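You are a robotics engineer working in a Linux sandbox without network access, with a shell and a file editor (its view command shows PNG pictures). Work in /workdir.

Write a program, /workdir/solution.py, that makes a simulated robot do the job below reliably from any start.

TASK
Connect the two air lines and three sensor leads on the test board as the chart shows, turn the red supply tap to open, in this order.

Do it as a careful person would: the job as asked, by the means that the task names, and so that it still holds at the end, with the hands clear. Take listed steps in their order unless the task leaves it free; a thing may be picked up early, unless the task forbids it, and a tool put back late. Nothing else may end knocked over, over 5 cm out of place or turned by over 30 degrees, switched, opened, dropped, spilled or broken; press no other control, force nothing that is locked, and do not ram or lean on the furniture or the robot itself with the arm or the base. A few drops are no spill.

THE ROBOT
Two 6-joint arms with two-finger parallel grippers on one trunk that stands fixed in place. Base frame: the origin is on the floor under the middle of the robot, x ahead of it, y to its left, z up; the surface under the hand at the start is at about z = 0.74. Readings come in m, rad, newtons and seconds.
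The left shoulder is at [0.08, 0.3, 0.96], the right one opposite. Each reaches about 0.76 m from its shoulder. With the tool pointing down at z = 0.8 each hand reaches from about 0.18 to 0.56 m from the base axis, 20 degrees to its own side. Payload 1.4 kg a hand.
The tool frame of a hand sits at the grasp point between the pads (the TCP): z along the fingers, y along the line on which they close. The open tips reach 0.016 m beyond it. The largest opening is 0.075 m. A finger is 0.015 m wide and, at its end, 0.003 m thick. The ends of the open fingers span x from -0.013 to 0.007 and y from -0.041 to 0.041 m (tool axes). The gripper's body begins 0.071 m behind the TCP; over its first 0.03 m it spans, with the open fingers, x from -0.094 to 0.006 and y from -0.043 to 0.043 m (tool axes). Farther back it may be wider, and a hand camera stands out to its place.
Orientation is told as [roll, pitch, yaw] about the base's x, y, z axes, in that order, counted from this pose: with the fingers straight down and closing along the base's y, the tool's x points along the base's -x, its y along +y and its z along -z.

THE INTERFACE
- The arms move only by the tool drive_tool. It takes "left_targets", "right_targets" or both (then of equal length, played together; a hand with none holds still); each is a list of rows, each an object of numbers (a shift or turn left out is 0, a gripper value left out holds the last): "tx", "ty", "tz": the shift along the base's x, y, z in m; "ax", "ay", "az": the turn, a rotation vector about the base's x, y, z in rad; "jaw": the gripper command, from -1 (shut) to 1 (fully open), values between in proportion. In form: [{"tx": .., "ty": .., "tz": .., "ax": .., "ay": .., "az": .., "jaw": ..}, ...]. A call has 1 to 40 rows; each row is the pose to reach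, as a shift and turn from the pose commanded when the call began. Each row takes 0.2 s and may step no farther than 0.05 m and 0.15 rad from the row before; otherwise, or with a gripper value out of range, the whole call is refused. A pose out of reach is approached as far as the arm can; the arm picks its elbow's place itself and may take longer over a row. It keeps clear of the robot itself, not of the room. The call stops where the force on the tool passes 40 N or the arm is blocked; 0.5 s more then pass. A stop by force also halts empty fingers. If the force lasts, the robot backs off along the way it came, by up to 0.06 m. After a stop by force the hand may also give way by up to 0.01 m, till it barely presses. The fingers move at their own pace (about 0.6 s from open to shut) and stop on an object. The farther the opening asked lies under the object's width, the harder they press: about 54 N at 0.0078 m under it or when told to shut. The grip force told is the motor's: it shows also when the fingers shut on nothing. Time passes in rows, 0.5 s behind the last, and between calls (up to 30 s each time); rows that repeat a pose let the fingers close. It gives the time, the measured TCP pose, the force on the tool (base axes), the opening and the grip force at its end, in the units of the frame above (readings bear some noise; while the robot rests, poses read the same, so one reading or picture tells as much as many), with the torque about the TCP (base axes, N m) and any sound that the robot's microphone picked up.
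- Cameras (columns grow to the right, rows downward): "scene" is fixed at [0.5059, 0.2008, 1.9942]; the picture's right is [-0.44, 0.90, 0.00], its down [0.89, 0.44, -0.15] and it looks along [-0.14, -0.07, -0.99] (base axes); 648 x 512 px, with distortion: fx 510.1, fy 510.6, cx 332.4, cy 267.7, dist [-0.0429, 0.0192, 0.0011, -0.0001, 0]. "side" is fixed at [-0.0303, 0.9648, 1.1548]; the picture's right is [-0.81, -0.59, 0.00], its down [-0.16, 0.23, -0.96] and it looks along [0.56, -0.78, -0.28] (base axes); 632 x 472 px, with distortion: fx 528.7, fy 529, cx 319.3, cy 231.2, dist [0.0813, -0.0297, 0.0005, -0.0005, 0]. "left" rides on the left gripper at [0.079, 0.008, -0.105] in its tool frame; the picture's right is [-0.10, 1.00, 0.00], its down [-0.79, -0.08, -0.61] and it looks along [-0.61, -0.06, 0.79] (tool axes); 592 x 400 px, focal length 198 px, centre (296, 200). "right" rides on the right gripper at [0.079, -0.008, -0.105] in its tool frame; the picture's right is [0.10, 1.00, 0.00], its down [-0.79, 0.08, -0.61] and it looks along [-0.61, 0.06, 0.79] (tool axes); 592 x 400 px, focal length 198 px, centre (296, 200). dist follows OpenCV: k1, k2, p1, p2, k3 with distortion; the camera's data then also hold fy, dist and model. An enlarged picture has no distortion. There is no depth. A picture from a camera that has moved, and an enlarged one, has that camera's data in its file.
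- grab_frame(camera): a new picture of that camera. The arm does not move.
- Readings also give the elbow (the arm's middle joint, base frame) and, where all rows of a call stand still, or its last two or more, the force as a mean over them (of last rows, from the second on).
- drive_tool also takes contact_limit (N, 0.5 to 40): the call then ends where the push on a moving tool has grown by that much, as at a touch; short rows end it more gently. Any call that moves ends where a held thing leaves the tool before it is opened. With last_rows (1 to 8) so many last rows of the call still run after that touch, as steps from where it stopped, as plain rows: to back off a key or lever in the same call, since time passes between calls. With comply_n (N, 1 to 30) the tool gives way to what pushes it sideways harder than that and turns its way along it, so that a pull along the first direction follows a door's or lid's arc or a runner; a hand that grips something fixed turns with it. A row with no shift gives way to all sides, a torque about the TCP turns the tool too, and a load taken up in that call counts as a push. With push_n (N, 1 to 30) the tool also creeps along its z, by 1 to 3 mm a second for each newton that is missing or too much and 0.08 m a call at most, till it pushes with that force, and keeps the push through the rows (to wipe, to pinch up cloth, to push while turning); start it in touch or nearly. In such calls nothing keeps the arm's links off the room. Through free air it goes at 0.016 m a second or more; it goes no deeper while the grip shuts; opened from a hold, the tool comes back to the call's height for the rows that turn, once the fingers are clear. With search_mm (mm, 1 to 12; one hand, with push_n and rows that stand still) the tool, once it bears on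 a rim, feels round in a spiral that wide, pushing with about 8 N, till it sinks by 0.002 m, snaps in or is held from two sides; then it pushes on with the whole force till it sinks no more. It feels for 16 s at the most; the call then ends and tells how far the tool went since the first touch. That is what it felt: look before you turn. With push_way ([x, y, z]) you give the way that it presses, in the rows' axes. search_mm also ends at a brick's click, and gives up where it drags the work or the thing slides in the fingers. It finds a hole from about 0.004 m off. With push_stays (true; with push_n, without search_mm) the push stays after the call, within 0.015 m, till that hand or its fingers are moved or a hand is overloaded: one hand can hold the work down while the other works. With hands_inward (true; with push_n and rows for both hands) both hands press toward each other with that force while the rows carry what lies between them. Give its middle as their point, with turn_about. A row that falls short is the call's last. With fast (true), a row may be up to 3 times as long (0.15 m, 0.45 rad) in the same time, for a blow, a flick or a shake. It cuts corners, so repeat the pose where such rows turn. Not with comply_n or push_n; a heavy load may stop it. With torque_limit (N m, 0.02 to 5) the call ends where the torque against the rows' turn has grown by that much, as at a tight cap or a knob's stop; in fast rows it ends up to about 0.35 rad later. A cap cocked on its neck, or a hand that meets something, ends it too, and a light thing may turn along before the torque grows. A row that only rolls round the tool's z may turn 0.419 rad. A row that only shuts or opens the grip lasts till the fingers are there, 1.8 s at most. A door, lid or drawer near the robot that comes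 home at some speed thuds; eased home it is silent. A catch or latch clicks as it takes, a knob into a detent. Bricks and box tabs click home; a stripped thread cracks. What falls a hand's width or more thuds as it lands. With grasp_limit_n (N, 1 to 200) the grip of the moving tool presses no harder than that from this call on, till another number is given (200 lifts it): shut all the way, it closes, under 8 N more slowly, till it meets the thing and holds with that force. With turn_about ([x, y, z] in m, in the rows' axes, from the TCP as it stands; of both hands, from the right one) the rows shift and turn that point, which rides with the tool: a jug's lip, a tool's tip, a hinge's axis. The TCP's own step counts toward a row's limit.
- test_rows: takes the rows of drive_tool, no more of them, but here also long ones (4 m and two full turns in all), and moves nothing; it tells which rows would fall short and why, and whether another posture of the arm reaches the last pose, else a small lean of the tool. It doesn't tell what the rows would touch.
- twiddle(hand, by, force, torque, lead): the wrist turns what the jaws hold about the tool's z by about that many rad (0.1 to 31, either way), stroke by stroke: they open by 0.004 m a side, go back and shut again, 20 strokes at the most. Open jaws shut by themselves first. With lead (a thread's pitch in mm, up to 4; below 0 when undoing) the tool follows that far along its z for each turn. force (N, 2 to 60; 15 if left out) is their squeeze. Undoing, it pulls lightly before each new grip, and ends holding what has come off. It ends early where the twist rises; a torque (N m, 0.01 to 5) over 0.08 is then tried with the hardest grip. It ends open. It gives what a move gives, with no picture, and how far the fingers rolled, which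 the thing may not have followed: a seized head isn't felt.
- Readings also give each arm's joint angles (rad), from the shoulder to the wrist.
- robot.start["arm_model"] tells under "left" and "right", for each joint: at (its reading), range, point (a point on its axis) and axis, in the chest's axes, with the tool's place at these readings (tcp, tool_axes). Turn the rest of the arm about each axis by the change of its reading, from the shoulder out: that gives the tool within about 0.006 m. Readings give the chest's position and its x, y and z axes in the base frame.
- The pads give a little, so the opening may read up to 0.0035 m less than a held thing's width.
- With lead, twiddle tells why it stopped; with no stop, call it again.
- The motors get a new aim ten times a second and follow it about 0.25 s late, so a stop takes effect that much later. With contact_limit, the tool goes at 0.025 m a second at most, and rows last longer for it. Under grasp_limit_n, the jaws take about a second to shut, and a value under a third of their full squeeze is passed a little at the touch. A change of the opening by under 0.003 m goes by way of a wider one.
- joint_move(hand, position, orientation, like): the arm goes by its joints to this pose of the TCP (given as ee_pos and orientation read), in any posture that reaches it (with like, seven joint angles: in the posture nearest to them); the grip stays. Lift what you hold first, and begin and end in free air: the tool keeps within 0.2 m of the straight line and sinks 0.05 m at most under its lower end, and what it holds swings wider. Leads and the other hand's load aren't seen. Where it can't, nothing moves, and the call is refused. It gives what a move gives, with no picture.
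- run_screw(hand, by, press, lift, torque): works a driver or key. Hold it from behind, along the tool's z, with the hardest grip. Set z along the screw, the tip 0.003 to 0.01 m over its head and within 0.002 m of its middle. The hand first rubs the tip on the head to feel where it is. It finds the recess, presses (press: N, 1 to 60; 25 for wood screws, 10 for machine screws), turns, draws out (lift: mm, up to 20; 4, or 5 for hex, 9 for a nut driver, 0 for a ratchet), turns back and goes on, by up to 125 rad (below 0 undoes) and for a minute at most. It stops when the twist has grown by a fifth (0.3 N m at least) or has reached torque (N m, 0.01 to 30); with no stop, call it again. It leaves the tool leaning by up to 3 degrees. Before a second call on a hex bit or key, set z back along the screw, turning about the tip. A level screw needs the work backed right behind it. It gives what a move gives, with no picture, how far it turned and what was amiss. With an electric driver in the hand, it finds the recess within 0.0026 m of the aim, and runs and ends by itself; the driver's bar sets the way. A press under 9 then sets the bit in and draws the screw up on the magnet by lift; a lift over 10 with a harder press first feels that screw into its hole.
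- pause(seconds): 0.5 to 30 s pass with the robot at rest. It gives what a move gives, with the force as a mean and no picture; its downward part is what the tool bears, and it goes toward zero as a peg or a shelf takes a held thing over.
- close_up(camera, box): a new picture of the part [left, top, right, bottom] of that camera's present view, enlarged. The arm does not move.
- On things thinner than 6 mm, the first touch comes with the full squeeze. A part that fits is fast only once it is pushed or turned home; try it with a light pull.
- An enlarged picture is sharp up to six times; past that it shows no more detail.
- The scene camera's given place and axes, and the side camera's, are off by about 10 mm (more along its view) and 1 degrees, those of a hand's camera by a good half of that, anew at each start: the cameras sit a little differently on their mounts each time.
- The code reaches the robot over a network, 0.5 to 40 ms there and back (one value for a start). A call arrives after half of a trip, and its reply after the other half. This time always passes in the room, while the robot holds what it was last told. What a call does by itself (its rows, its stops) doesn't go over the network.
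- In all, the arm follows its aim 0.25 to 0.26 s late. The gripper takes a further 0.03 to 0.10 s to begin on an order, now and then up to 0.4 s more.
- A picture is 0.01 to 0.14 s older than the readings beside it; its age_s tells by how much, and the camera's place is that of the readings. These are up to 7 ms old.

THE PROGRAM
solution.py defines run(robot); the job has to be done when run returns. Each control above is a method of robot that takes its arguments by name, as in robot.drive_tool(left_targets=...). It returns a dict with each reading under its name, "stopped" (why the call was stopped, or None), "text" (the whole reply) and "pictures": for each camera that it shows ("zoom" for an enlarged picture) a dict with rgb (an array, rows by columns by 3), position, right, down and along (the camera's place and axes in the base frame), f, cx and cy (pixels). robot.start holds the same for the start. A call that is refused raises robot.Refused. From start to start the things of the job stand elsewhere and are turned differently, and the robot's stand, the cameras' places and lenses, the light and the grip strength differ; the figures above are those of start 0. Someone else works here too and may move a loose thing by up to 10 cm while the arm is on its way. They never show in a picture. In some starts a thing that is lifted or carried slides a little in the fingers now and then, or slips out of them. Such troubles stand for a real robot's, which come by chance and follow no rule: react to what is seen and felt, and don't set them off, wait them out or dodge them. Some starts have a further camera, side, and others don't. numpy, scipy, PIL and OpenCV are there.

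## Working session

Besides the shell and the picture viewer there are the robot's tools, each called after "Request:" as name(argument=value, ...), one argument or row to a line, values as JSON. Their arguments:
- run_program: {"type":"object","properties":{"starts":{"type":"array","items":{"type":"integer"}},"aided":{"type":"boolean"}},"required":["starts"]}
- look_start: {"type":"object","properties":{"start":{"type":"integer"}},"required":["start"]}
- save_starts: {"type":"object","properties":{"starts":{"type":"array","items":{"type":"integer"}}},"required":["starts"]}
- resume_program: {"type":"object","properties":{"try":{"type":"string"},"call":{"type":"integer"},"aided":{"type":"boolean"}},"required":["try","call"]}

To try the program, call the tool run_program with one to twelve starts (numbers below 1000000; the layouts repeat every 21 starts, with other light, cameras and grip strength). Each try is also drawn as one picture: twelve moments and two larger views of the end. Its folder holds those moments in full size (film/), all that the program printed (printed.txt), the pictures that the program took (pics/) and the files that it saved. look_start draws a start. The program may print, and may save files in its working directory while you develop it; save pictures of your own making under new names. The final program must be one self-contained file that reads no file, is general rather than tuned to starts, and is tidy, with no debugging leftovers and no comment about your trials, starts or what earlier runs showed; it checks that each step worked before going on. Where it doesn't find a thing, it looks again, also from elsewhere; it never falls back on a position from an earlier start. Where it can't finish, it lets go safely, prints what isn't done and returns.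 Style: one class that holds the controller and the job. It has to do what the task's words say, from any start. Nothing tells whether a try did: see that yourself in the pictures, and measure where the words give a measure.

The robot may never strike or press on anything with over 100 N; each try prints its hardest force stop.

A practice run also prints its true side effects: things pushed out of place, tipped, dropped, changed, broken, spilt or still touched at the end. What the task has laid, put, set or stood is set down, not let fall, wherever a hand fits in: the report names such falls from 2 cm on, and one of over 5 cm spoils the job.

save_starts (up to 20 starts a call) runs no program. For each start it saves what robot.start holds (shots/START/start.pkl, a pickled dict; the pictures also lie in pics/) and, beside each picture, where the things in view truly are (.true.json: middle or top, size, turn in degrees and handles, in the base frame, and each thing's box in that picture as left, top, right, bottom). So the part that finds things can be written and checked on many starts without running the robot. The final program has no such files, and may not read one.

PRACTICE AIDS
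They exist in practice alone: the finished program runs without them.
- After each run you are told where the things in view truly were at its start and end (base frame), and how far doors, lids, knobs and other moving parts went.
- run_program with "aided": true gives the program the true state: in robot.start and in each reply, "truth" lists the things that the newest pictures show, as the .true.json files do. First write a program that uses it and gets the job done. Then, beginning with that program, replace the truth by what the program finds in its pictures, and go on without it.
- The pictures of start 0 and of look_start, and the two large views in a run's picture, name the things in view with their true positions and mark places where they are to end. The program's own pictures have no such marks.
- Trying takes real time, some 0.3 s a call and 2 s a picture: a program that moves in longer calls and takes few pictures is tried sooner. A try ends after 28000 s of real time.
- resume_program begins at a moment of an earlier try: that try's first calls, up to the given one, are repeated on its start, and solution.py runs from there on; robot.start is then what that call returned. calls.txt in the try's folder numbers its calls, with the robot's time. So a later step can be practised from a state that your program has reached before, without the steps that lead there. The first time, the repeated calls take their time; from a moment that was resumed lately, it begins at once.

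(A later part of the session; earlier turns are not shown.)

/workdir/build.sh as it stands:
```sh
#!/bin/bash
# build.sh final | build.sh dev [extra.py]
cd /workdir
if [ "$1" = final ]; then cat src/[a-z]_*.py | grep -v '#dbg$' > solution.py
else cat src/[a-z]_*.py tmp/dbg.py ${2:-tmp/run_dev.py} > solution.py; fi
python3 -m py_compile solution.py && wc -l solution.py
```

```bash
cd /workdir && cat src/c_kin.py src/d_ctl.py
```

```text
# -------------------------------------------------------------------------------------- arms

def make_arm(start, name):
    """An arm's chain in the base frame, with what is learnt about it while it works."""
    model = start["arm_model"][name]
    chest, chest_axes = np.array(start["chest position"]), np.array(start["chest axes"]).T
    limits = np.array(model["range"])[JOINTS].T + [[JOINT_MARGIN], [-JOINT_MARGIN]]
    limits[0, 2] = STRAIGHT_ELBOW
    return SimpleNamespace(
        name=name, side=1 if name == "left" else -1, at=np.array(model["at"])[JOINTS], limits=limits,
        spindles=unit(np.array(model["axis"])[JOINTS]) @ chest_axes.T,
        points=chest + np.array(model["point"])[JOINTS] @ chest_axes.T, tcp=chest + chest_axes @ model["tcp"],
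        tool=chest_axes @ Rotation.from_matrix(np.array(model["tool_axes"]).T).as_matrix(),
        aim=None, aim_doubt=np.full(6, LOST_AIM ** 2), slack=SLACK.copy(),
        twist=np.eye(3), camera=None, white=None, board=None, held=None)


def forward(arm, joints):
    """Position and axes of the tool at these joint angles, and the Jacobian."""
    rotation, shift = np.eye(3), np.zeros(3)
    spindles, points = np.empty((2, 6, 3))
    for k, angle in enumerate(joints - arm.at):
        spindles[k], points[k] = rotation @ arm.spindles[k], rotation @ arm.points[k] + shift
        rotation = rotation @ turn(arm.spindles[k] * angle)
        shift = points[k] - rotation @ arm.points[k]
    position = rotation @ arm.tcp + shift
    return position, rotation @ arm.tool, np.vstack([np.cross(spindles, position - points).T, spindles.T])


def solve(arm, position, axes, joints, limits=None):
    """Joint angles near the given ones for a pose of the tool, and by how much they miss it.

    Where the pose is out of reach, the attitude gives way sooner than the position.
    """
    low, high = arm.limits if limits is None else limits
    weights = np.array([1, 1, 1, 0.1, 0.1, 0.1])
    joints = np.clip(joints, low, high)
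    for _ in range(40):
        reached, reached_axes, jacobian = forward(arm, joints)
        error = weights * np.r_[position - reached, turn_vector(axes @ reached_axes.T)]
        pull = jacobian.T @ (weights * error)
        free = ~(((joints <= low) & (pull < 0)) | ((joints >= high) & (pull > 0)))
        jacobian = weights[:, None] * jacobian * free
        step = np.linalg.solve(jacobian.T @ jacobian + (1e-6 + error @ error) * np.eye(6), jacobian.T @ error)
        joints = np.clip(joints + step, low, high)
        if np.abs(step).max() < 1e-4:
            break
    return joints, length(error)


def posture(arm, position, axes):
    """Joint angles for a pose of the tool with the elbow up, and by how much they miss it."""
    swivel = -arm.side * bearing(position - arm.points[0])
    roll = np.clip(swivel + arm.side * wrap(bearing(axes[:, 1]) - np.pi / 2), -2, 2)
    return solve(arm, position, axes, np.array([swivel, 0.7, 1.7, 0.5, 1.57, roll]))


def spare_reach(arm, position, axes):
    """The least angle that any joint has left at this pose; negative where it is out of reach."""
    joints, miss = posture(arm, position, axes)
    return -miss if miss > 0.5 * MM else min(np.min(joints - arm.limits[0]), np.min(arm.limits[1] - joints))


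def plan_path(arm, joints, poses, pace):
    """Joint angles, a row apart, that take the tool straight from pose to pose and ease it into the last."""
    path = [joints]
    for leg, pose in enumerate(poses, 1):
        start, end = path[-1], posture(arm, *pose)[0]
        here, goal = forward(arm, start)[0], forward(arm, end)[0]
        count = int(max(length(goal - here), np.abs(end - start).max() / 3.5) / pace) + 1
        shares = np.arange(1, count + 1) / count
        if leg == len(poses) and length(goal - here) > 4 * MM:
            shares = np.r_[shares[:-1], 1 - 0.4 / count, 1 - 0.12 / count, 1]
        for share in shares:
            between = start + share * (end - start)
            path.append(solve(arm, here + share * (goal - here), forward(arm, between)[1], between)[0])


def learn_aim(arm, goal, reached, run_up):
    """Corrects the aim that the motors are taken to have, and each joint's slack, after a free move."""
    noise = np.sum((np.linalg.pinv(forward(arm, goal)[2])[:, :3] * 1.1 * MM) ** 2, 1) + 0.002 ** 2
    shortfall = goal - reached
    arm.aim_doubt += 0.0012 ** 2
    if np.any(shortfall ** 2 > 16 * (noise + arm.aim_doubt)):
        arm.aim_doubt[:] = LOST_AIM ** 2
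    driven = np.abs(run_up) > 0.006
    gain = driven * arm.aim_doubt / (arm.aim_doubt + noise)
    change = gain * shortfall
    arm.aim = arm.aim - change / max(np.abs(change).max() / (2 * LOST_AIM), 1)
    arm.aim_doubt *= 1 - gain
    weight = driven * 0.0012 ** 2 / (0.0012 ** 2 + noise) * (1 - gain)
    arm.slack = np.clip(arm.slack + np.minimum(weight, 0.1) * np.sign(run_up) * shortfall, 0.4 * SLACK, 2 * SLACK)


def grip_pose(plug, pitch, roll, flip):
    """The tool's pose for gripping a plug's barrel from its rear or, flipped, from its nose."""
    axis = -plug.axis if flip else plug.axis
    yaw = bearing(axis)
    axes = attitude(pitch + np.arcsin(axis[2]), yaw, roll)
    corner = middle_of(plug) - 7 * MM * axis - 5.3 * MM * (turn(roll * heading(yaw)) @ Z)
    return corner - axes @ FINGER_TIP, axes


def hand_points(arm, opening):
    """Points spread over the fingers, the gripper's body and the camera, in the tool frame."""
    body = np.array([[x, y, z] for x in (-94, -44, 6) for y in (-50, 0, 50) for z in (-71, -100)]) * MM
    camera = arm.camera.eye + np.array([[x, y, z] for x in (-12, 12) for y in (-12, 12) for z in (0, -24)]) * MM @ arm.camera.axes
    return np.vstack([(hull[:, None] + hull[None]).reshape(-1, 3) / 2 for hull in finger_hulls(opening)] + [body, camera])


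def board_clearance(board, points):
    """The least distance of these points from the board; negative inside it."""
    local = ((points - board[0]) @ board[1])[:, None]
    outside = np.maximum(BOARD_BOXES[:, 0] - local, local - BOARD_BOXES[:, 1])
    return np.min(np.linalg.norm(np.maximum(outside, 0), axis=-1) + np.minimum(outside.max(-1), 0))


def plan_grip(arm, plug):
    """The best way to grip a plug, or None. Only some grips let it go home without being laid down first."""
    best = None
    hand = hand_points(arm, PICK_OPENING)
    for flip in (False, True):
        for pitch in np.array([28, 24, 32, 36, 40, 14, 0, -14]) * DEG:
            for roll in np.array([0, 8, -8, 16, -16]) * DEG:
                direct = not flip and pitch > 20 * DEG
                cost = abs(pitch - 28 * DEG) / DEG + 0.6 * abs(roll) / DEG + 40 * (not direct) + 40 * flip
                if best and cost > best.cost:
                    continue
                position, axes = grip_pose(plug, pitch, roll, flip)
                points = position + hand @ axes.T
                clear = min(board_clearance(arm.board, points), points[-8:, 2].min() - TABLE_Z - 5 * MM)
                if clear < -3 * MM:
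                    continue
                spare = min(spare_reach(arm, position + lift * Z, axes) for lift in (0, 30 * MM))
                cost += max(8 * MM - clear, 0) / MM * 4 + max(0.15 - spare, 0) * 60
                if spare > 0.01 and (best is None or cost < best.cost):
                    best = SimpleNamespace(cost=cost, way=(pitch, roll, flip), direct=direct)
    return best


def holding_pose(held, rear, plug_axes):
    """The tool's pose that puts the held plug's rear here, with its nose along the first of these axes."""
    side = unit(Y - held.axis * held.axis[1])
    axes = plug_axes @ np.array([held.axis, side, np.cross(held.axis, side)])
    return rear - axes @ held.rear, axes


def tap_pose(middle, angle):
    """The tool's pose for gripping across the tap's bar, leaning along it to gain reach."""
    axes = attitude(22 * DEG, angle - 90 * DEG)
    return middle - 7 * MM * (Z + heading(angle - 90 * DEG)) - axes @ FINGER_TIP, axes


class Setback(Exception):
    """A step did not work; the job may try it again."""


class BoardJob:
    """Moves the arms, looks through the hand cameras and does the job."""

    def __init__(self, robot):
        self.robot = robot
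        self.now = robot.start
        self.sounds = ""
        self.seated = set()
        self.failures = []
        self.arms = {name: make_arm(robot.start, name) for name in ("left", "right")}
        for arm in self.arms.values():
            arm.aim = self.joints(arm)
            position, axes = self.pose(arm)
            view = make_view(robot.start["pictures"][arm.name])
            arm.camera = SimpleNamespace(eye=axes.T @ (view.eye - position), axes=view.axes @ axes, f=view.f, centre=view.centre + 0.5)

    # ------------------------------------------------------------------------------- moving

    def pose(self, arm):
        axes = Rotation.from_euler("xyz", self.now[f"{arm.name}_orientation"]).as_matrix() @ TOOL_DOWN
        return np.array(self.now[f"{arm.name}_ee_pos"]), axes @ arm.twist

    def joints(self, arm):
        """The joint angles at which the arm's model has the tool where it is read."""
        read = np.array(self.now[f"{arm.name}_joint angles"])[JOINTS]
        return solve(arm, *self.pose(arm), read, (read - 0.3, read + 0.3))[0]

    def width(self, arm):
        return self.now[f"{arm.name}_width"]

    def drive(self, arm, aims, opening=None, **options):
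        """Plays joint aims as rows of the tool; tells whether they all ran."""
        steps, last = [], arm.aim
        for aim in aims:
            (before, before_axes, _), (after, after_axes, _) = forward(arm, last), forward(arm, aim)
            count = int(max(length(after - before) / 0.044, length(turn_vector(after_axes @ before_axes.T)) / 0.135)) + 1
            steps += [last + (aim - last) * (k + 1) / count for k in range(count)]
            last = aim
        for first in range(0, len(steps), 40):
            origin, origin_axes, _ = forward(arm, arm.aim)
            rows = []
            for aim in steps[first:first + 40]:
                position, axes, _ = forward(arm, aim)
                numbers = np.r_[position - origin, turn_vector(axes @ origin_axes.T)].tolist()
                rows.append(dict(zip(("tx", "ty", "tz", "ax", "ay", "az"), numbers)))
                if opening is not None:
                    rows[-1]["jaw"] = 2 * opening / FULL_OPENING - 1
            self.now = self.robot.drive_tool(**{f"{arm.name}_targets": rows}, **options)
            self.sounds += str(self.now.get("heard", ""))
            arm.aim = aim
            if self.now["stopped"]:
                arm.aim, arm.aim_doubt[:] = self.joints(arm), LOST_AIM ** 2
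                return False
        return True

    def move(self, arm, *poses, opening=None, pace=25 * MM, free=True, **options):
        """Takes the tool through these poses, leading each moving joint by its slack; tells whether it got through."""
        path = plan_path(arm, self.joints(arm), poses, pace)
        run_up = path - path[np.maximum(np.arange(len(path)) - 3, 0)]
        aims = list(path + arm.slack * np.clip(run_up / 0.002, -1, 1))
        done = self.drive(arm, aims[1:] + aims[-1:], opening, **options)
        if done and free:
            dbg('  short', (path[-1] - self.joints(arm)) / MM, 'miss', (self.pose(arm)[0] - poses[-1][0]) / MM) if np.abs(path[-1] - self.joints(arm)).max() > 0.02 or length(self.pose(arm)[0] - poses[-1][0]) > 8 * MM else 0  #dbg
            learn_aim(arm, path[-1], self.joints(arm), run_up[-1])
        return done

    def travel(self, arm, position, axes, opening=None):
        """Moves an empty hand to a pose by way of a height that clears the board."""
        here, here_axes = self.pose(arm)
        poses = [(position, axes)]
        if length((position - here)[:2]) > 40 * MM or length(turn_vector(axes @ here_axes.T)) > 25 * DEG:
            if here[2] < CLEAR_Z - 10 * MM:
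                self.move(arm, (np.r_[here[:2], CLEAR_Z], here_axes), pace=30 * MM)
            poses.insert(0, (np.r_[position[:2], max(position[2], CLEAR_Z)], axes))
        if not self.move(arm, *poses, opening=opening, pace=35 * MM):
            raise Setback(f"the {arm.name} hand met something on its way")

    def set_fingers(self, arm, opening):
        self.drive(arm, [arm.aim] * 4, opening)

    # ------------------------------------------------------------------------------ looking

    def look(self, arm, point=None, zoom=1.0):
        """A picture from the hand's camera, enlarged round a point."""
        position, axes = self.pose(arm)
        if point is None:
            reply, key = self.robot.grab_frame(camera=arm.name), arm.name
        else:
            local = arm.camera.axes @ (axes.T @ (point - position) - arm.camera.eye)
            half = arm.camera.centre / zoom
            middle = np.clip(arm.camera.centre + arm.camera.f * local[:2] / max(local[2], 20 * MM),
                             half, 2 * arm.camera.centre - half)
            box = np.round(np.r_[middle - half, middle + half]).astype(int).tolist()
            reply, key = self.robot.close_up(camera=arm.name, box=box), "zoom"
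        self.sounds += str(reply.get("heard", ""))
        view = make_view(reply["pictures"][key], arm.white)
        view.eye, view.axes = position + axes @ arm.camera.eye, arm.camera.axes @ axes.T
        hide_hand(view, position, axes, self.width(arm))
        return view

    def sight_fingers(self, arm):
        """How far the camera sits off its given place, judged by where it sees the fingertips."""
        position, axes = self.pose(arm)
        tips = position + (FINGER_TIP + np.outer((-1, 1), Y) * (self.width(arm) / 2 + 1.8 * MM)) @ axes.T
        view = self.look(arm, tips.mean(0), 3.0)
        seen = find_fingertips(view, project(view, tips))
        if seen is None:
            return None
        rays = unit(ray(view, seen))
        across = np.eye(3) - rays[:, :, None] * rays[:, None, :]
        eye = np.linalg.solve(across.sum(0), np.einsum("nij,nj->i", across, tips))
        return axes.T @ (eye - view.eye), view.white

    def calibrate(self, arm):
        """Sets up a hand's camera over bare table; two openings must give the same result."""
        for x, y in ((0.33, 0.14), (0.3, 0.06), (0.3, 0.24), (0.36, 0.34)):
            self.travel(arm, np.array([x, arm.side * y, 0.85]), attitude(-10 * DEG), FULL_OPENING)
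            found = [self.sight_fingers(arm)]
            self.set_fingers(arm, 50 * MM)
            found.append(self.sight_fingers(arm))
            dbg('calibrate', arm.name, [f and f[0] / MM for f in found])  #dbg
            if all(found) and length(found[0][0] - found[1][0]) < 3.5 * MM:
                arm.camera.eye += 0.7 * found[0][0] + 0.3 * found[1][0]
                arm.white = found[0][1]
                return
        raise Setback(f"the {arm.name} camera does not see its fingertips")

    def socket(self, arm, name):
        origin, axes = arm.board
        return origin + axes[:, 1] * SOCKETS[name]

    def seat(self, arm, name):
        """The plug that belongs in a socket, as it lies when it is home."""
        colour, axis = LEAD_OF[name], arm.board[1][:, 0]
        return SimpleNamespace(colour=colour, rear=self.socket(arm, name) - plug_shape(colour).home * axis, axis=axis)

    def see_board(self, arm, view, board, near, doubt):
        """Updates where this arm has the board, from a guess; tells whether the picture bore it out."""
        fit = fit_board(view, *board, near, doubt, self.seated)
        good = fit.count >= 35 and fit.share > 0.5
        dbg('board', fit.count, fit.share, fit.params[:3] / MM, turn_vector(fit.axes) / DEG, view=view, edges=fit.edges, good=fit.good, quiet=good and doubt < 20 * MM and fit.share > 0.65, extra=(board, near, doubt, set(self.seated), fit.origin, fit.axes))  #dbg
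        if good:
            arm.board = fit.origin, fit.axes
        return good

    def level_hand(self, arm):
        """Takes the board's seeming lean for an error in how the hand's attitude is read."""
        position, axes = self.pose(arm)
        origin, lean = arm.board
        square = np.eye(3) if abs(bearing(lean[:, 0])) < 8 * DEG else turn(bearing(lean[:, 0]) * Z)
        change = axes.T @ square @ lean.T @ axes
        arm.twist, arm.tool = arm.twist @ change, arm.tool @ change
        arm.board = position + square @ lean.T @ (origin - position), square

    def find_board(self, arm):
        """Finds the board by its blue valve and orange sensors, then fits its face."""
        for x, y in ((0.42, 0.14), (0.38, 0.05), (0.4, 0.25), (0.45, -0.02)):
            self.travel(arm, np.array([x, y - 0.2 * (arm.side < 0), 0.9]), attitude(15 * DEG), 0.0)
            view = self.look(arm)
            for origin, axes in guess_board(view):
                near = Y * np.clip((view.eye - origin) @ axes[:, 1], -0.25, 0.05)
                if self.see_board(arm, self.look(arm, origin + axes @ near, 2.0), (origin, axes), near, 30 * MM):
                    self.level_hand(arm)
                    name = "A" if arm.side > 0 else "CAP"
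                    self.travel(arm, self.socket(arm, name) + np.array([-70, 0, 45]) * MM, attitude(26 * DEG))
                    self.see_socket(arm, name, 30 * MM)
                    self.level_hand(arm)
                    return
        raise Setback("the test board was not found")

    def see_socket(self, arm, name, doubt=8 * MM):
        """Fits the board round a socket and returns the picture."""
        view = self.look(arm, arm.board[0] + arm.board[1][:, 1] * np.clip(SOCKETS[name], -0.335, 0.1), 2.2)
        if arm.held:
            hide_plug(view, self.held_plug(arm))
        if not any(self.see_board(arm, view, arm.board, SOCKETS[name] * Y, reach) for reach in (doubt, 30 * MM)):
            raise Setback(f"socket {name} is not to be seen")
        return view
```

```bash
cd /workdir && cat src/e_job.py
```

```text
    # ------------------------------------------------------------------------ loose plugs

    def loose_plugs(self, arm, colour):
        """How many plugs of this lead are not home yet."""
        return sum(name not in self.seated for name in CHART[colour][1:])

    def may_be_loose(self, arm, view, point, axis):
        """Whether something seen here is neither a part of the board nor a plug that is home."""
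        seats = [self.seat(arm, name) for name in self.seated]
        if any(off_sight(view, point, middle_of(seat)) < 16 * MM and axis @ seat.axis > 0.9 for seat in seats):
            return False
        return board_clearance(arm.board, np.linspace(view.eye, point, 80)) > -6 * MM

    def viewpoints(self, arm):
        """Poses from which the camera sees the table round this arm's end of the board."""
        x, y = arm.board[0][0], arm.board[0][1] + BOARD_ENDS[arm.name]
        spots = [(-0.08, 0.07, -6), (0.05, 0.09, 8), (-0.1, -0.1, -10), (-0.03, 0.2, 0), (0.05, -0.07, 6),
                 (-0.17, 0.12, -22), (-0.17, -0.16, -22), (-0.1, -0.28, -10), (0.06, 0.19, 14)]
        return [(np.array([x + ahead, y + arm.side * out, 0.91]), attitude(pitch * DEG)) for ahead, out, pitch in spots]

    def sight_loose(self, arm, colours, plugs):
        """Adds the loose plugs of these colours that the camera sees from here to the list."""
        wide = self.look(arm)
        for colour in colours:
            done = [middle_of(plug) for plug in plugs if plug.colour == colour]
            looks = 0
            for rear, axis in plug_spots(wide, colour):
                spot = rear + 11 * MM * axis
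                if looks == 3 or sum(plug.colour == colour for plug in plugs) >= self.loose_plugs(arm, colour):
                    break
                if any(off_sight(wide, spot, other) < 22 * MM for other in done) or not self.may_be_loose(arm, wide, spot, axis):
                    continue
                view = self.look(arm, spot, 4.0)
                done, looks = done + [spot], looks + 1
                for plug in find_plugs(view, colour):
                    known = any(other.colour == colour and off_sight(view, middle_of(plug), middle_of(other)) < 18 * MM for other in plugs)
                    dbg('found', colour, plug.rear / MM, bearing(plug.axis) / DEG, plug.score, 'known' * known, 'not loose' * (not self.may_be_loose(arm, view, middle_of(plug), plug.axis)), view=view, plug=plug, quiet=known)  #dbg
                    if plug.score > 0.62 and not known and self.may_be_loose(arm, view, middle_of(plug), plug.axis):
                        plug.grip = plan_grip(arm, plug)
                        plugs.append(plug)
                        done.append(middle_of(plug))
        dbg('wide', view=wide, quiet=True)  #dbg

    def choose_plug(self, arm, colours):
        """Looks over the table and chooses the plug whose lead will drag least over the others."""
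        plugs = []
        for count, pose in enumerate(self.viewpoints(arm), 1):
            self.travel(arm, *pose, 0.0)
            self.sight_loose(arm, colours, plugs)
            handy = [plug for plug in plugs if plug.grip]
            if len(plugs) >= sum(self.loose_plugs(arm, colour) for colour in colours) or (handy and count >= 3):
                break
        dbg('plans', count, [(p.colour, p.grip and (p.grip.cost, np.array(p.grip.way) / DEG)) for p in plugs], 'truth', [tr(c) for c in colours])  #dbg
        if not handy:
            raise Setback(f"no {' or '.join(colours)} plug is within reach")
        return min(handy, key=lambda plug: plug.grip.cost + 300 * (plug.rear[0] + arm.side * plug.rear[1]) + 40 * (1 - plug.score)
                   + 30 * sum(colour == plug.colour and length(place - plug.rear) < 25 * MM for colour, place in self.failures))

    def sight_plug(self, arm, plug, zoom, within, tilt):
        """Sees a loose plug afresh from where the hand is now."""
        view = self.look(arm, middle_of(plug), zoom)
        near = [other for other in find_plugs(view, plug.colour, plug.rear[2], [(plug.rear, plug.axis)], tilt)
                if off_sight(view, other.rear, plug.rear) < within and other.axis @ plug.axis > 0.8
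                and other.rear[2] < plug.rear[2] + 20 * MM]
        if not near:
            dbg('lost', tr(plug.colour), view=view, plug=plug)  #dbg
            raise Setback(f"the {plug.colour} plug is not where it was")
        plug = min(near, key=lambda other: off_sight(view, other.rear, plug.rear) - 10 * MM * other.score)
        dbg('sight', plug.rear / MM, bearing(plug.axis) / DEG, plug.axis[2] / DEG, plug.score, view=view, plug=plug, quiet=zoom > 3)  #dbg
        return plug

    def pick(self, arm, plug, way):
        """Closes in on a plug by sight and grips its barrel."""
        position, axes = grip_pose(plug, *way)
        self.travel(arm, position + 45 * MM * Z, axes, PICK_OPENING)
        plug = self.sight_plug(arm, plug, 2.5, 35 * MM, 4 * DEG)
        position, axes = grip_pose(plug, *way)
        self.move(arm, (position + 18 * MM * Z, axes))
        plug = self.sight_plug(arm, plug, 4.0, 15 * MM, 5 * DEG)
        for tries in range(3):
            position, axes = grip_pose(plug, *way)
            self.move(arm, (position + 5 * MM * Z, axes), (position, axes), pace=8 * MM, free=False)
            plug = self.sight_plug(arm, plug, 4.0, 15 * MM, 5 * DEG)
            miss = (self.pose(arm)[0] - grip_pose(plug, *way)[0]) @ turn(bearing(plug.axis) * Z)
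            dbg('grip miss', miss / MM, plug.axis[2] / DEG, plug.score, np.array(self.now[arm.name + '_wrist_force']))  #dbg
            if np.all(np.abs(miss) < np.array([3, 3.5, 1.8]) * MM):
                break
        else:
            if length(miss) > 7 * MM:
                raise Setback(f"the fingers do not get round the {plug.colour} plug")
        self.set_fingers(arm, 0.0)
        position, axes = self.pose(arm)
        rear, axis = axes.T @ (plug.rear - position), axes.T @ plug.axis
        arm.held = SimpleNamespace(colour=plug.colour, rear=rear * [1, 0, 1], axis=unit(axis * [1, 0, 1]), lay=plug)
        self.check_grip(arm)

    # ------------------------------------------------------------------------- held plugs

    def check_grip(self, arm):
        if not 10.5 * MM < self.width(arm) < 16.5 * MM:
            dbg('width', self.width(arm) / MM, view=self.look(arm, self.pose(arm)[0], 2.0))  #dbg
            raise Setback(f"the fingers do not hold the {arm.held.colour} plug")

    def held_plug(self, arm):
        position, axes = self.pose(arm)
        return SimpleNamespace(colour=arm.held.colour, rear=position + axes @ arm.held.rear, axis=axes @ arm.held.axis)

    def measure_held(self, arm):
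        """Measures how the plug lies in the fingers."""
        position, axes = self.pose(arm)
        plug = self.held_plug(arm)
        view = self.look(arm, plug.rear + 15 * MM * plug.axis, 6.0)
        fit = fit_held(view, plug.colour, plug.rear, plug.axis)
        dbg('held', axes.T @ (fit.rear - position) / MM, np.arctan2(*(axes.T @ fit.axis * [-1, 1, 1])[[2, 0]]) / DEG, 'was', arm.held.rear / MM, np.arctan2(arm.held.axis[2], -arm.held.axis[0]) / DEG, fit.score, fit.share, self.width(arm) / MM, view=view, plug=fit)  #dbg
        if fit.share < 0.45:
            raise Setback(f"the {plug.colour} plug sits badly in the fingers")
        arm.held.rear, arm.held.axis = axes.T @ (fit.rear - position), axes.T @ fit.axis

    def socket_pose(self, arm, name, tip, roll):
        """The tool's pose at which the held plug points into a socket, its tip at this place in the board's axes."""
        rear = self.socket(arm, name) + arm.board[1] @ (tip - plug_shape(arm.held.colour).tip * X)
        return holding_pose(arm.held, rear, arm.board[1] @ turn(roll * X))

    def socket_roll(self, arm, name):
        """The least roll about the plug at which the arm can work at this socket."""
        rolls = np.arange(-30, 31, 5) * DEG
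        spares = [min(spare_reach(arm, *self.socket_pose(arm, name, depth * X, roll)) for depth in (-30 * MM, 15 * MM)) for roll in rolls]
        dbg('spares', np.array(spares)) if spares[6] < 0.35 else 0  #dbg
        return rolls[np.argmax(np.minimum(spares, 0.35) - 0.2 * np.abs(rolls))]

    def tip_offset(self, arm, name):
        """Where the held plug's tip is from a socket, in the board's axes."""
        plug = self.held_plug(arm)
        return (plug.rear + plug_shape(plug.colour).tip * plug.axis - self.socket(arm, name)) @ arm.board[1]

    def carry(self, arm, goal, goal_axes):
        """Takes the held plug round the board's end and along its front to a pose."""
        position, axes = self.pose(arm)
        face, end = arm.board[0][0], arm.board[0][1] + BOARD_ENDS[arm.name]
        corners = [(position[:2], axes)]
        if position[0] > face - 15 * MM:
            corners.append((np.array([position[0], arm.side * max(arm.side * position[1], arm.side * end + 60 * MM)]), axes))
        if position[0] > goal[0] + 15 * MM:
            corners.append((np.array([goal[0] + 5 * MM, corners[-1][0][1]]), axes))
        corners.append((goal[:2], goal_axes))
        points = np.vstack([hand_points(arm, 15 * MM), arm.held.rear + np.outer((0, 25 * MM, 50 * MM), arm.held.axis)])
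        for lane in TABLE_Z + np.array([82, 97, 112, 127]) * MM:
            poses = [(np.r_[place, lane], turned) for place, turned in corners]
            path = [forward(arm, joints) for joints in plan_path(arm, posture(arm, *poses[0])[0], poses[1:], 20 * MM)[2:]]
            if all(board_clearance(arm.board, place + points @ turned.T) > 8 * MM for place, turned, _ in path):
                break
        dbg('lane', lane / MM) if lane > 0.83 else 0  #dbg
        arrived = self.move(arm, *poses, (goal, goal_axes), pace=16 * MM)
        self.check_grip(arm)
        if not arrived:
            raise Setback(f"the {arm.held.colour} lead is caught on something")

    def line_up(self, arm, name, roll, aside):
        """Brings the plug's tip to the socket's mouth; only there does the camera judge its height well."""
        trim = np.zeros(3)
        for tries in range(9):
            position, axes = self.pose(arm)
            error = aside - self.tip_offset(arm, name)
            if tries and (error[0] < -3 * MM or (error[0] < 1.5 * MM and length(error[1:]) < (0.8 + 0.07 * tries) * MM)):
                return
            trim += 0.3 * np.clip(error, -2 * MM, 2 * MM) * (tries > 1)
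            goal, goal_axes = self.socket_pose(arm, name, aside + trim - 6 * MM * X * (tries == 0), roll)
            if tries and length(turn_vector(goal_axes @ axes.T)) < 2 * DEG:
                off = np.abs(error) > 0.6 * MM
                off[0] = off[2] = error[0] > 1.5 * MM or off[2]
                goal, goal_axes = position + arm.board[1] @ ((error + trim) * off), axes
            self.move(arm, (goal, goal_axes), pace=8 * MM, free=tries == 0)
            self.check_grip(arm)
            if tries in (0, 5):
                self.measure_held(arm)
            self.see_socket(arm, name)
            dbg('tip', self.tip_offset(arm, name) / MM, (self.held_plug(arm).axis @ arm.board[1])[1:] / DEG)  #dbg

    def press(self, arm, newtons, rows):
        """Pushes the held plug along the sockets' axis, or pulls it, with a force that has no sideways part."""
        joints = self.joints(arm)
        _, axes, jacobian = forward(arm, joints)
        way = arm.board[1][:, 0] * np.sign(newtons)
        torques = jacobian.T @ np.r_[way, np.cross(axes @ (arm.held.rear + 40 * MM * arm.held.axis), way)] * abs(newtons)
        lead = np.clip(np.linalg.solve(jacobian, np.r_[way, 0, 0, 0]), -1, 1) * arm.slack
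        aim = joints + lead + torques / STIFFNESS
        self.drive(arm, list(np.linspace(arm.aim, aim, rows + 1)[1:]) + [aim])

    def push_home(self, arm, name):
        """Pushes a plug that has entered its socket till it latches; tells whether it did."""
        shape = plug_shape(arm.held.colour)
        self.sounds = ""
        for newtons in (12, 20, 27):
            self.press(arm, newtons, 3)
            self.check_grip(arm)
            if "snap" in self.sounds:
                dbg('snap', newtons, tr(arm.held.colour))  #dbg
                self.press(arm, 0, 3)
                return True
            self.see_socket(arm, name)
            depth = self.tip_offset(arm, name)[0]
            dbg('pressed', newtons, self.tip_offset(arm, name) / MM, np.array(self.now[arm.name + '_wrist_force']), tr(arm.held.colour))  #dbg
            if depth < 3 * MM:
                break
        self.press(arm, 0, 3)
        if "snap" in self.sounds:
            return True
        if depth < shape.tip - shape.home - 3 * MM:
            return False
        before = self.pose(arm)[0]
        self.press(arm, -5, 3)
        gave = (before - self.pose(arm)[0]) @ arm.board[1][:, 0]
        self.press(arm, 0, 2)
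        dbg('gave', gave / MM)  #dbg
        return gave < 3.5 * MM

    def withdraw(self, arm, name):
        """Draws the held plug straight back until its tip is clear of the board."""
        position, axes = self.pose(arm)
        back = max(self.tip_offset(arm, name)[0], 0) + 8 * MM
        self.move(arm, (position - back * arm.board[1][:, 0], axes), pace=6 * MM, free=False)

    def insert(self, arm, name):
        """Takes the held plug to its socket and latches it there."""
        roll = self.socket_roll(arm, name)
        self.carry(arm, *self.socket_pose(arm, name, np.array([-28, 0, 10]) * MM, roll))
        self.see_socket(arm, name, 20 * MM)
        for aside, above in ((0, 0), (0, 0.9), (0, -0.9), (0.8, 2), (-0.8, -2), (1.5, 0), (-1.5, 0)):
            self.line_up(arm, name, roll, np.array([0, aside, above]) * MM)
            if self.push_home(arm, name):
                return
            self.withdraw(arm, name)
        raise Setback(f"the {arm.held.colour} plug did not latch in {name}")

    def release(self, arm):
        """Opens the fingers and lifts them off."""
        self.set_fingers(arm, max(28 * MM, self.width(arm)))
        arm.held = None
        position, axes = self.pose(arm)
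        self.move(arm, (position + np.array([-8, 0, 28]) * MM, axes), pace=12 * MM)

    def lay_down(self, arm):
        """Sets the held plug down near where it lay, but nearer the open table and turned toward the board."""
        lay, face = arm.held.lay, arm.board[0][0]
        end = arm.board[0][1] + BOARD_ENDS[arm.name]
        y = lay.rear[1] if lay.rear[0] < face - 30 * MM else arm.side * max(arm.side * lay.rear[1], arm.side * end + 50 * MM)
        y = arm.side * min(arm.side * y, arm.side * end + 120 * MM)
        rear = np.array([face - 90 * MM, y, TABLE_Z + PLUG_RADIUS])
        poses = [holding_pose(arm.held, rear, turn(share * bearing(lay.axis) * Z)) for share in np.arange(0, 1.01, 0.1)]
        position, axes = next((pose for pose in poses if spare_reach(arm, *pose) > 0.02), poses[-1])
        self.carry(arm, position + 15 * MM * Z, axes)
        self.move(arm, (position - 3 * MM * Z, axes), pace=6 * MM, free=False)

    def let_go(self, arm):
        """Leaves the hand empty and off the work, setting down what it still holds."""
        if arm.held and self.width(arm) > 10.5 * MM and length(self.held_plug(arm).rear - arm.held.lay.rear) > 10 * MM:
            try:
                self.lay_down(arm)
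            except Setback:
                position, axes = self.pose(arm)
                self.move(arm, (position - (self.held_plug(arm).rear[2] - TABLE_Z - PLUG_RADIUS) * Z, axes), free=False, contact_limit=8)
        self.release(arm)

    # ---------------------------------------------------------------------------- the job

    def is_home(self, arm, name):
        """Whether the camera sees a socket's plug in it."""
        view = self.see_socket(arm, name)
        seat = self.seat(arm, name)
        fit = fit_plug(view, seat.colour, seat.rear, seat.axis, (6 * MM, 6 * MM, 6 * MM, 6 * DEG, 6 * DEG))
        off = (fit.rear - seat.rear) @ arm.board[1]
        dbg('home', name, off / MM, fit.score, fit.share, view=view, plug=fit)  #dbg
        return fit.share > 0.45 and off[0] > -8 * MM and length(off[1:]) < 6 * MM

    def connect_next(self, arm):
        """Puts one more plug into its socket, finishing a lead before it begins another."""
        colours = [colour for colour in CHART if CHART[colour][0] == arm.name and self.loose_plugs(arm, colour)]
        plug = self.choose_plug(arm, [colour for colour in colours if self.loose_plugs(arm, colour) == 1] or colours)
        names = [name for name in CHART[plug.colour][1:] if name not in self.seated]
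        dbg('=====', plug.colour, names[0], plug.rear / MM, bearing(plug.axis) / DEG)  #dbg
        self.failures.append((plug.colour, plug.rear))
        self.pick(arm, plug, plug.grip.way)
        entered = [name for name in names if length(self.tip_offset(arm, name) - 5 * MM * X) < 12 * MM]
        if entered:
            self.see_socket(arm, entered[0])
            if not self.push_home(arm, entered[0]):
                self.withdraw(arm, entered[0])
                self.insert(arm, entered[0])
        elif plug.grip.direct:
            self.insert(arm, names[0])
        else:
            self.lay_down(arm)
            self.release(arm)
            return
        self.release(arm)
        self.seated.add((entered + names)[0])
        self.failures.pop()
        self.is_home(arm, (entered + names)[0])  #dbg

    def inspect(self, arm, names):
        """Looks at these sockets and strikes off those whose plug is not home."""
        for name in names:
            self.travel(arm, self.socket(arm, name) + np.array([-45, 0, 60]) * MM, attitude(15 * DEG), 60 * MM)
            if not self.is_home(arm, name):
                self.seated.discard(name)

    def connect_leads(self, arm):
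        """Connects the leads on this arm's side, trying again after setbacks."""
        names = {name for name, colour in LEAD_OF.items() if CHART[colour][0] == arm.name}
        for _ in range(len(names) + SPARE_TRIES):
            try:
                if arm.white is None:
                    self.calibrate(arm)
                if arm.board is None:
                    self.find_board(arm)
                self.connect_next(arm)
                if names <= self.seated:
                    self.inspect(arm, sorted(names, key=SOCKETS.get))
            except (Setback, self.robot.Refused) as setback:
                dbg('SETBACK', setback)  #dbg
                print(f"Setback: {setback}.")
                self.let_go(arm)
            if names <= self.seated:
                return

    def sight_tap(self, arm, middle, angle):
        view = self.look(arm, middle, 3.0)
        fit = fit_tap(view, middle, angle)
        dbg('tap', fit.middle / MM, fit.angle / DEG, fit.share, [(t['centre'], t['now']) for t in DBG.truth or [] if 'tap' in t['name']], view=view, edges=fit.edges, good=fit.good)  #dbg
        if fit.share < 0.5:
            raise Setback("the tap is not to be seen")
        return fit.middle, fit.angle

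    def read_tap(self, arm, turned):
        """Where the tap's bar is and how far it has turned, looked for near this turn first."""
        self.travel(arm, arm.board[0] + np.array([15, 0, 100]) * MM, attitude(10 * DEG), FULL_OPENING)
        view = self.look(arm, arm.board[0] + arm.board[1] @ TAP_MIDDLE * 0.5, 1.8)
        self.see_board(arm, view, arm.board, np.zeros(3), 20 * MM)
        square = bearing(arm.board[1][:, 0])
        middle, angle = self.sight_tap(arm, arm.board[0] + arm.board[1] @ TAP_MIDDLE, square + turned)
        dbg('tap on board', (middle - arm.board[0]) @ arm.board[1] / MM, (angle - square) / DEG)  #dbg
        return middle, angle - square

    def open_tap(self, arm):
        """Turns the tap a quarter turn anticlockwise; tells whether it is seen to be open."""
        turned = 0.0
        for _ in range(3):
            middle, turned = self.read_tap(arm, turned)
            if turned > 85 * DEG:
                return True
            angle = bearing(arm.board[1][:, 0]) + turned
            position, axes = tap_pose(middle, angle)
            self.travel(arm, position + 25 * MM * Z, axes, 40 * MM)
            middle, angle = self.sight_tap(arm, middle, angle)
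            self.move(arm, tap_pose(middle, angle), pace=10 * MM)
            self.sight_tap(arm, middle, angle)  #dbg
            self.set_fingers(arm, 0.0)
            dbg('tap width', self.width(arm) / MM, self.pose(arm)[0] / MM)  #dbg
            position, axes = self.pose(arm)
            swings = [turn(share * (94 * DEG - turned) * Z) for share in np.linspace(0.1, 1, 10)]
            self.move(arm, *[(middle + swing @ (position - middle), swing @ axes) for swing in swings], pace=30 * MM, free=False)
            dbg('turned', turn_vector(self.pose(arm)[1] @ axes.T) / DEG, np.array(self.now[arm.name + '_torque']), np.array(self.now[arm.name + '_wrist_force']))  #dbg
            turned += turn_vector(self.pose(arm)[1] @ axes.T)[2]
            self.release(arm)
        return False

    def park(self, arm):
        self.travel(arm, np.array([0.33, arm.side * 0.45, 0.92]), attitude(0), FULL_OPENING)

    def work(self):
        for arm in self.arms.values():
            self.connect_leads(arm)
            self.park(arm)
            dbg('SEATED', sorted(self.seated))  #dbg
        dbg('TAP', self.open_tap(self.arms["left"]))
        self.park(self.arms["left"])
```

```bash
cd /workdir && cat tmp/dbg.py tmp/run_dev.py tmp/sub.py tmp/top.py tmp/truth.py; ls tmp runs; ./build.sh dev
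```

```text
import pickle, os, time
np.set_printoptions(precision=2, suppress=True, linewidth=220)
DBG = SimpleNamespace(n=0, calls=0, clock=0, log=[])
def dbg(*a, view=None, edges=None, good=None, plug=None, marks=None, quiet=False, extra=None):
    def f(x):
        if isinstance(x, (float, np.floating)): return f'{x:.3g}' if abs(x) < 100 else f'{x:.0f}'
        if isinstance(x, np.ndarray): return '[' + ' '.join(f'{v:.0f}' if np.abs(x).max() > 99 else f'{v:.1f}' if np.abs(x).max() > 1.5 else f'{v:.2f}' for v in x.ravel()) + ']'
        if isinstance(x, (list, tuple)): return '(' + ' '.join(f(v) for v in x) + ')'
        return str(x)
    tag = ''
    if view is not None:
        DBG.n += 1; tag = f'<{DBG.n}>'
        im = np.clip(view.rgb, 0, 255).astype('u1'); im[(view.hidden > 0) & (cv2.erode(view.hidden, np.ones((3, 3), 'u1')) == 0)] = (255, 0, 255)
        if plug is not None:
            edges = plug_edges(view, plug.colour, plug.rear, plug.axis, seen_from_behind(view, plug.rear, plug.axis)); good = getattr(plug, 'good', None)
            if good is not None and len(good) != len(edges[0]): good = None
            marks = [plug.rear + plug_shape(plug.colour).tip * plug.axis]
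        if edges is not None:
            for k, p in enumerate(project(view, edges[0])):
                if np.abs(p).max() < 3000: cv2.circle(im, tuple(np.round(p * 8).astype(int)), 7, (0, 255, 0) if good is None or good[k] else (255, 0, 0), -1, cv2.LINE_AA, 3)
        for m in (marks if marks is not None else []):
            cv2.drawMarker(im, tuple(np.clip(np.round(project(view, m)), -999, 999).astype(int)), (0, 255, 255), cv2.MARKER_CROSS, 9)
        cv2.imwrite(f'd{DBG.n:03d}_{a[0].split()[0]}.jpg', im[..., ::-1], [cv2.IMWRITE_JPEG_QUALITY, 90])
        pickle.dump(dict(tag=a, extra=extra, view={k: (np.round(v).astype('u1') if k == 'rgb' else v) for k, v in vars(view).items() if k != 'masks'}, plug=plug, truth=getattr(DBG, 'truth', None), now={k: v for k, v in DBG.now.items() if k != 'pictures'}), open(f'd{DBG.n:03d}.pkl', 'wb')) if DBG.keep else None
    print('~' * bool(quiet) + f'c{DBG.calls} t{DBG.clock:.0f}{tag}', *[f(x) for x in a], flush=True, file=DBG.file)
DBG.keep = True; DBG.file = open('log.txt', 'w'); DBG.raw = open('raw.pkl', 'wb')
class Proxy:
    def __init__(s, r): s.r = r; s.start = r.start; s.Refused = r.Refused; DBG.now = r.start
    def __getattr__(s, n):
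        def call(**k):
            r = getattr(s.r, n)(**k); DBG.calls += 1
            if 'left_ee_pos' in r: DBG.now = r; DBG.clock = r['clock']
            DBG.truth = r.get('truth')
            for t in DBG.truth or []: DBG.last.setdefault(t['name'], 0)
            pickle.dump((DBG.calls, n, k, {a: b for a, b in r.items() if a != 'pictures'}), DBG.raw); DBG.raw.flush()
            if n == 'drive_tool':
                odd = [l for l in r['text'].split('\n') if l.strip() and not l.startswith(('left', 'right', 'clock', 'chest', 'truth', 'stops so far', 'heard'))]
                if odd: dbg('TEXT', [l.replace('; the commanded pose is now the measured one', '') for l in odd])
            for key in r:
                if 'sound' in key or 'hear' in key: dbg('SOUND', key, r[key], quiet=r[key] == 'snap')
            return r
        return call
def tr(word):
    return [(*[round(c * 1000) for c in t['centre']], round(t.get('yaw', 0) + 90)) for t in (DBG.truth or []) if word in t['name'] and 'plug' in t['name']]
DBG.verbose = False; DBG.truth = None; DBG.last = {}
def run(robot):
    import traceback, io, contextlib
    try:
        with contextlib.redirect_stdout(io.StringIO()): BoardJob(Proxy(robot)).work()
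    except Exception: dbg('CRASH', traceback.format_exc()); print('CRASH')
def sub(p,*pairs):
    p='/workdir/src/'+p; s=open(p).read()
    for a,b in pairs:
        assert s.count(a)==1,(p,a,s.count(a))
        s=s.replace(a,b)
    open(p,'w').write(s)
def between(p,a,b,new):
    p='/workdir/src/'+p; s=open(p).read()
    assert s.count(a)==1,(p,a,s.count(a))
    i=s.index(a); j=s.index(b,i+1) if b else len(s)
    open(p,'w').write(s[:i]+new+s[j:])
import pickle,sys,numpy as np,cv2
def top(pic,x0=0.15,x1=0.75,y0=-0.72,y1=0.78,res=0.002,z=0.745):
    xs=np.arange(x1,x0,-res); ys=np.arange(y1,y0,-res)
    P=np.stack(np.broadcast_arrays(xs[:,None],ys[None,:],z),-1).reshape(-1,3)
    A=np.array([pic['right'],pic['down'],pic['along']]); L=(P-pic['position'])@A.T
    K=np.array([[pic['f'],0,pic['cx']],[0,pic.get('fy',pic['f']),pic['cy']],[0,0,1.]])
    uv=cv2.projectPoints(L,np.zeros(3),np.zeros(3),K,np.array(pic.get('dist',[0]*5),float))[0].reshape(len(xs),len(ys),2).astype('f4')
    return cv2.remap(pic['rgb'],uv,None,cv2.INTER_CUBIC)
if __name__=='__main__':
    ims=[]
    for s in map(int,sys.argv[1:]):
        st=pickle.load(open(f'/workdir/shots/{s}/start.pkl','rb'))
        im=top(st['pictures']['scene'],res=0.0024)[...,::-1].copy(); cv2.putText(im,str(s),(5,20),0,0.7,(0,255,255),2); ims.append(im)
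    while len(ims)%3: ims.append(ims[0]*0)
    cv2.imwrite('/workdir/tmp/m.png',np.vstack([np.hstack(ims[i:i+3]) for i in range(0,len(ims),3)]))
import json,glob,pickle,numpy as np
def truth(s):
    T={}
    for f in glob.glob(f'/workdir/shots/{s}/pics/*.true.json'):
        for t in json.load(open(f))['things']:
            T[(t['name'],tuple(t['centre']))]=t
    return list(T.values())
if __name__=='__main__':
  for s in range(24):
    d=pickle.load(open(f'shots/{s}/start.pkl','rb'))
    T=truth(s)
    o=f'{s} L{np.round(d["left_ee_pos"],2)} R{np.round(d["right_ee_pos"],2)} chest {d["chest position"][2]} '
    for t in T:
        if 'tap' in t['name']: o+=f'tap {t["pivot"]}'
    o+='\n   '
    for c in ['blue','red','yellow','green','grey']:
        o+=' | '+c[:3]+' '+' '.join(f'({t["centre"][0]:.2f},{t["centre"][1]:.2f},{t["centre"][2]:.3f},{t["yaw"]+90:.0f})' for t in T if t['name'].startswith(c) and 'plug' in t['name'])
    print(o)
runs:
003_start0
004_start4
005_start0
005_start1
005_start10
005_start11
005_start12
005_start2
005_start3
005_start5
005_start6
005_start7
005_start8
005_start9
006_start4
007_start0
007_start4
008_start4
009_start0
009_start1
009_start4
010_start1
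010_start4
011_start4
012_start1
013_start1
013_start17
013_start4

tmp:
a.png
an1.py
an2.py
an3.py
an4.py
an5.py
b.png
b_vis_old.py
ba.py
base.py
bf.pkl
dbg.py
kin.py
m.png
m_scene_0.png
m_scene_12.png
m_scene_18.png
m_scene_6.png
m_side_0.png
m_side_12.png
m_side_18.png
m_side_6.png
mont.py
mp.py
new.txt
old.txt
raw.py
recon.py
run_dev.py
src_old
sub.py
t1.py
t2.py
t_b2.py
t_board.py
t_cam.py
t_dims.py
t_dims2.py
t_find.py
t_fr.py
t_hue.py
t_kin.py
t_kin2.py
t_mask.py
t_noise.py
t_plug.py
t_reach.py
t_screw.py
t_stiff.py
t_stiff2.py
t_stiff3.py
t_surv.py
t_tips.py
t_top.py
t_tw.py
top.py
truth.py
v.py
x1.py
x_id.py
x_search.py
1351 solution.py
```

Request:
run_program(
  starts=[1,4,17],
  aided=true,
)

```text
start 1: the program ran to its end; ended at 655 s after 621 calls; force stops 0; side effects: none; picture: runs/014_start1/film.png
truly, at the start (base frame, m): blue air line middle [0.431, 0.422, 0.745]; blue air plug middle [0.549, 0.446, 0.747], turned -92.0 degrees; blue air plug middle [0.556, 0.395, 0.747], turned -92.0 degrees; red air line middle [0.38, 0.481, 0.746]; red air plug middle [0.49, 0.544, 0.747], turned -69.0 degrees; red air plug middle [0.493, 0.509, 0.747], turned -63.0 degrees; yellow sensor lead middle [0.342, -0.362, 0.743]; yellow sensor plug middle [0.446, -0.299, 0.747], turned -71.0 degrees; yellow sensor plug middle [0.462, -0.346, 0.747], turned -71.0 degrees; green sensor lead middle [0.501, -0.439, 0.743]; green sensor plug middle [0.594, -0.361, 0.747], turned -62.0 degrees; green sensor plug middle [0.618, -0.405, 0.747], turned -62.0 degrees; grey sensor lead middle [0.294, -0.512, 0.743]; grey sensor plug middle [0.414, -0.491, 0.747], turned -92.0 degrees; grey sensor plug middle [0.412, -0.541, 0.747], turned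 -92.0 degrees; red supply tap middle [0.494, 0.165, 0.834], turned to 0.0 degrees (shut 0.0, open 90.0)
truly, at the end (base frame, m): blue air line middle [0.323, 0.222, 0.764]; blue air plug middle [0.436, 0.191, 0.782], turned -91.0 degrees; blue air plug middle [0.436, 0.249, 0.782], turned -89.0 degrees; red air line middle [0.334, 0.222, 0.773]; red air plug middle [0.436, 0.139, 0.782], turned -91.0 degrees; red air plug middle [0.436, 0.301, 0.782], turned -89.0 degrees; yellow sensor lead middle [0.348, -0.035, 0.767]; yellow sensor plug middle [0.433, -0.146, 0.781], turned -90.0 degrees; yellow sensor plug middle [0.433, 0.076, 0.782], turned -89.0 degrees; green sensor lead middle [0.501, -0.439, 0.743]; green sensor plug middle [0.594, -0.361, 0.748], turned -62.0 degrees; green sensor plug middle [0.618, -0.405, 0.747], turned -62.0 degrees; grey sensor lead middle [0.277, -0.214, 0.701]; grey sensor plug middle [0.433, -0.202, 0.782], turned -91.0 degrees; grey sensor plug middle [0.248, -0.227, 0.518], turned -175.0 degrees; red supply tap middle [0.494, 0.165, 0.834], turned to 0.0 degrees (shut 0.0, open 90.0)
truly, parts that move: red supply tap turns from 0 (shut) to 90 (open) degrees: 0 at the start, 0 to 0 on the way, 0 at the end
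CRASH

start 4: the program ran to its end; ended at 571 s after 473 calls; force stops 0; side effects: none; picture: runs/014_start4/film.png
truly, at the start (base frame, m): blue air line middle [0.276, 0.385, 0.744]; blue air plug middle [0.399, 0.404, 0.747], turned -93.0 degrees; blue air plug middle [0.396, 0.355, 0.747], turned -93.0 degrees; red air line middle [0.407, 0.531, 0.744]; red air plug middle [0.522, 0.577, 0.747], turned -80.0 degrees; red air plug middle [0.531, 0.527, 0.747], turned -80.0 degrees; yellow sensor lead middle [0.304, -0.284, 0.743]; yellow sensor plug middle [0.408, -0.221, 0.747], turned -70.0 degrees; yellow sensor plug middle [0.425, -0.268, 0.747], turned -70.0 degrees; green sensor lead middle [0.403, -0.313, 0.744]; green sensor plug middle [0.525, -0.307, 0.747], turned -99.0 degrees; green sensor plug middle [0.516, -0.357, 0.747], turned -100.0 degrees; grey sensor lead middle [0.544, -0.376, 0.743]; grey sensor plug middle [0.65, -0.339, 0.747], turned -130.0 degrees; grey sensor plug middle [0.618, -0.377, 0.747], turned -130.0 degrees; red supply tap middle [0.494, 0.215, 0.834], turned to 0.0 degrees (shut 0.0, open 90.0)
truly, at the end (base frame, m): blue air line middle [0.317, 0.27, 0.762]; blue air plug middle [0.436, 0.299, 0.782], turned -91.0 degrees; blue air plug middle [0.436, 0.241, 0.782], turned -90.0 degrees; red air line middle [0.32, 0.27, 0.766]; red air plug middle [0.436, 0.351, 0.782], turned -90.0 degrees; red air plug middle [0.436, 0.189, 0.782], turned -90.0 degrees; yellow sensor lead middle [0.301, 0.105, 0.754]; yellow sensor plug middle [0.297, -0.032, 0.748], turned -160.0 degrees; yellow sensor plug middle [0.433, 0.125, 0.782], turned -89.0 degrees; green sensor lead middle [0.308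, 0.048, 0.755]; green sensor plug middle [0.335, -0.064, 0.748], turned -147.0 degrees; green sensor plug middle [0.433, 0.075, 0.782], turned -89.0 degrees; grey sensor lead middle [0.379, -0.274, 0.754]; grey sensor plug middle [0.433, -0.152, 0.782], turned -90.0 degrees; grey sensor plug middle [0.47, -0.364, 0.748], turned -171.0 degrees; red supply tap middle [0.494, 0.215, 0.834], turned to 0.0 degrees (shut 0.0, open 90.0)
truly, parts that move: red supply tap turns from 0 (shut) to 90 (open) degrees: 0 at the start, 0 to 0 on the way, 0 at the end
CRASH

start 17: the program ran to its end; ended at 476 s after 366 calls; force stops 0; side effects: none; picture: runs/014_start17/film.png
truly, at the start (base frame, m): blue air line middle [0.248, 0.302, 0.743]; blue air plug middle [0.37, 0.32, 0.747], turned -93.0 degrees; blue air plug middle [0.368, 0.27, 0.747], turned -93.0 degrees; red air line middle [0.262, 0.532, 0.743]; red air plug middle [0.383, 0.553, 0.747], turned -92.0 degrees; red air plug middle [0.382, 0.504, 0.747], turned -92.0 degrees; yellow sensor lead middle [0.282, -0.314, 0.745]; yellow sensor plug middle [0.376, -0.239, 0.747], turned -62.0 degrees; yellow sensor plug middle [0.397, -0.275, 0.747], turned -65.0 degrees; green sensor lead middle [0.303, -0.369, 0.743]; green sensor plug middle [0.421, -0.401, 0.747], turned -116.0 degrees; green sensor plug middle [0.397, -0.445, 0.747], turned -115.0 degrees; grey sensor lead middle [0.421, -0.508, 0.743]; grey sensor plug middle [0.542, -0.511, 0.747], turned -104.0 degrees; grey sensor plug middle [0.531, -0.56, 0.747], turned -104.0 degrees; red supply tap middle [0.494, 0.165, 0.834], turned to 0.0 degrees (shut 0.0, open 90.0)
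truly, at the end (base frame, m): blue air line middle [0.317, 0.217, 0.761]; blue air plug middle [0.436, 0.249, 0.782], turned -90.0 degrees; blue air plug middle [0.436, 0.191, 0.782], turned -90.0 degrees; red air line middle [0.338, 0.2, 0.757]; red air plug middle [0.432, 0.138, 0.747], turned -143.0 degrees; red air plug middle [0.435, 0.139, 0.782], turned -89.0 degrees; yellow sensor lead middle [0.343, -0.035, 0.771]; yellow sensor plug middle [0.433, -0.146, 0.782], turned -90.0 degrees; yellow sensor plug middle [0.433, 0.076, 0.782], turned -90.0 degrees; green sensor lead middle [0.329, -0.042, 0.763]; green sensor plug middle [0.433, -0.09, 0.782], turned -90.0 degrees; green sensor plug middle [0.433, 0.025, 0.782], turned -90.0 degrees; grey sensor lead middle [0.342, -0.112, 0.766]; grey sensor plug middle [0.433, -0.202, 0.782], turned -90.0 degrees; grey sensor plug middle [0.433, -0.026, 0.783], turned -90.0 degrees; red supply tap middle [0.494, 0.165, 0.834], turned to 0.0 degrees (shut 0.0, open 90.0)
truly, parts that move: red supply tap turns from 0 (shut) to 90 (open) degrees: 0 at the start, 0 to 0 on the way, 0 at the end
CRASH
```

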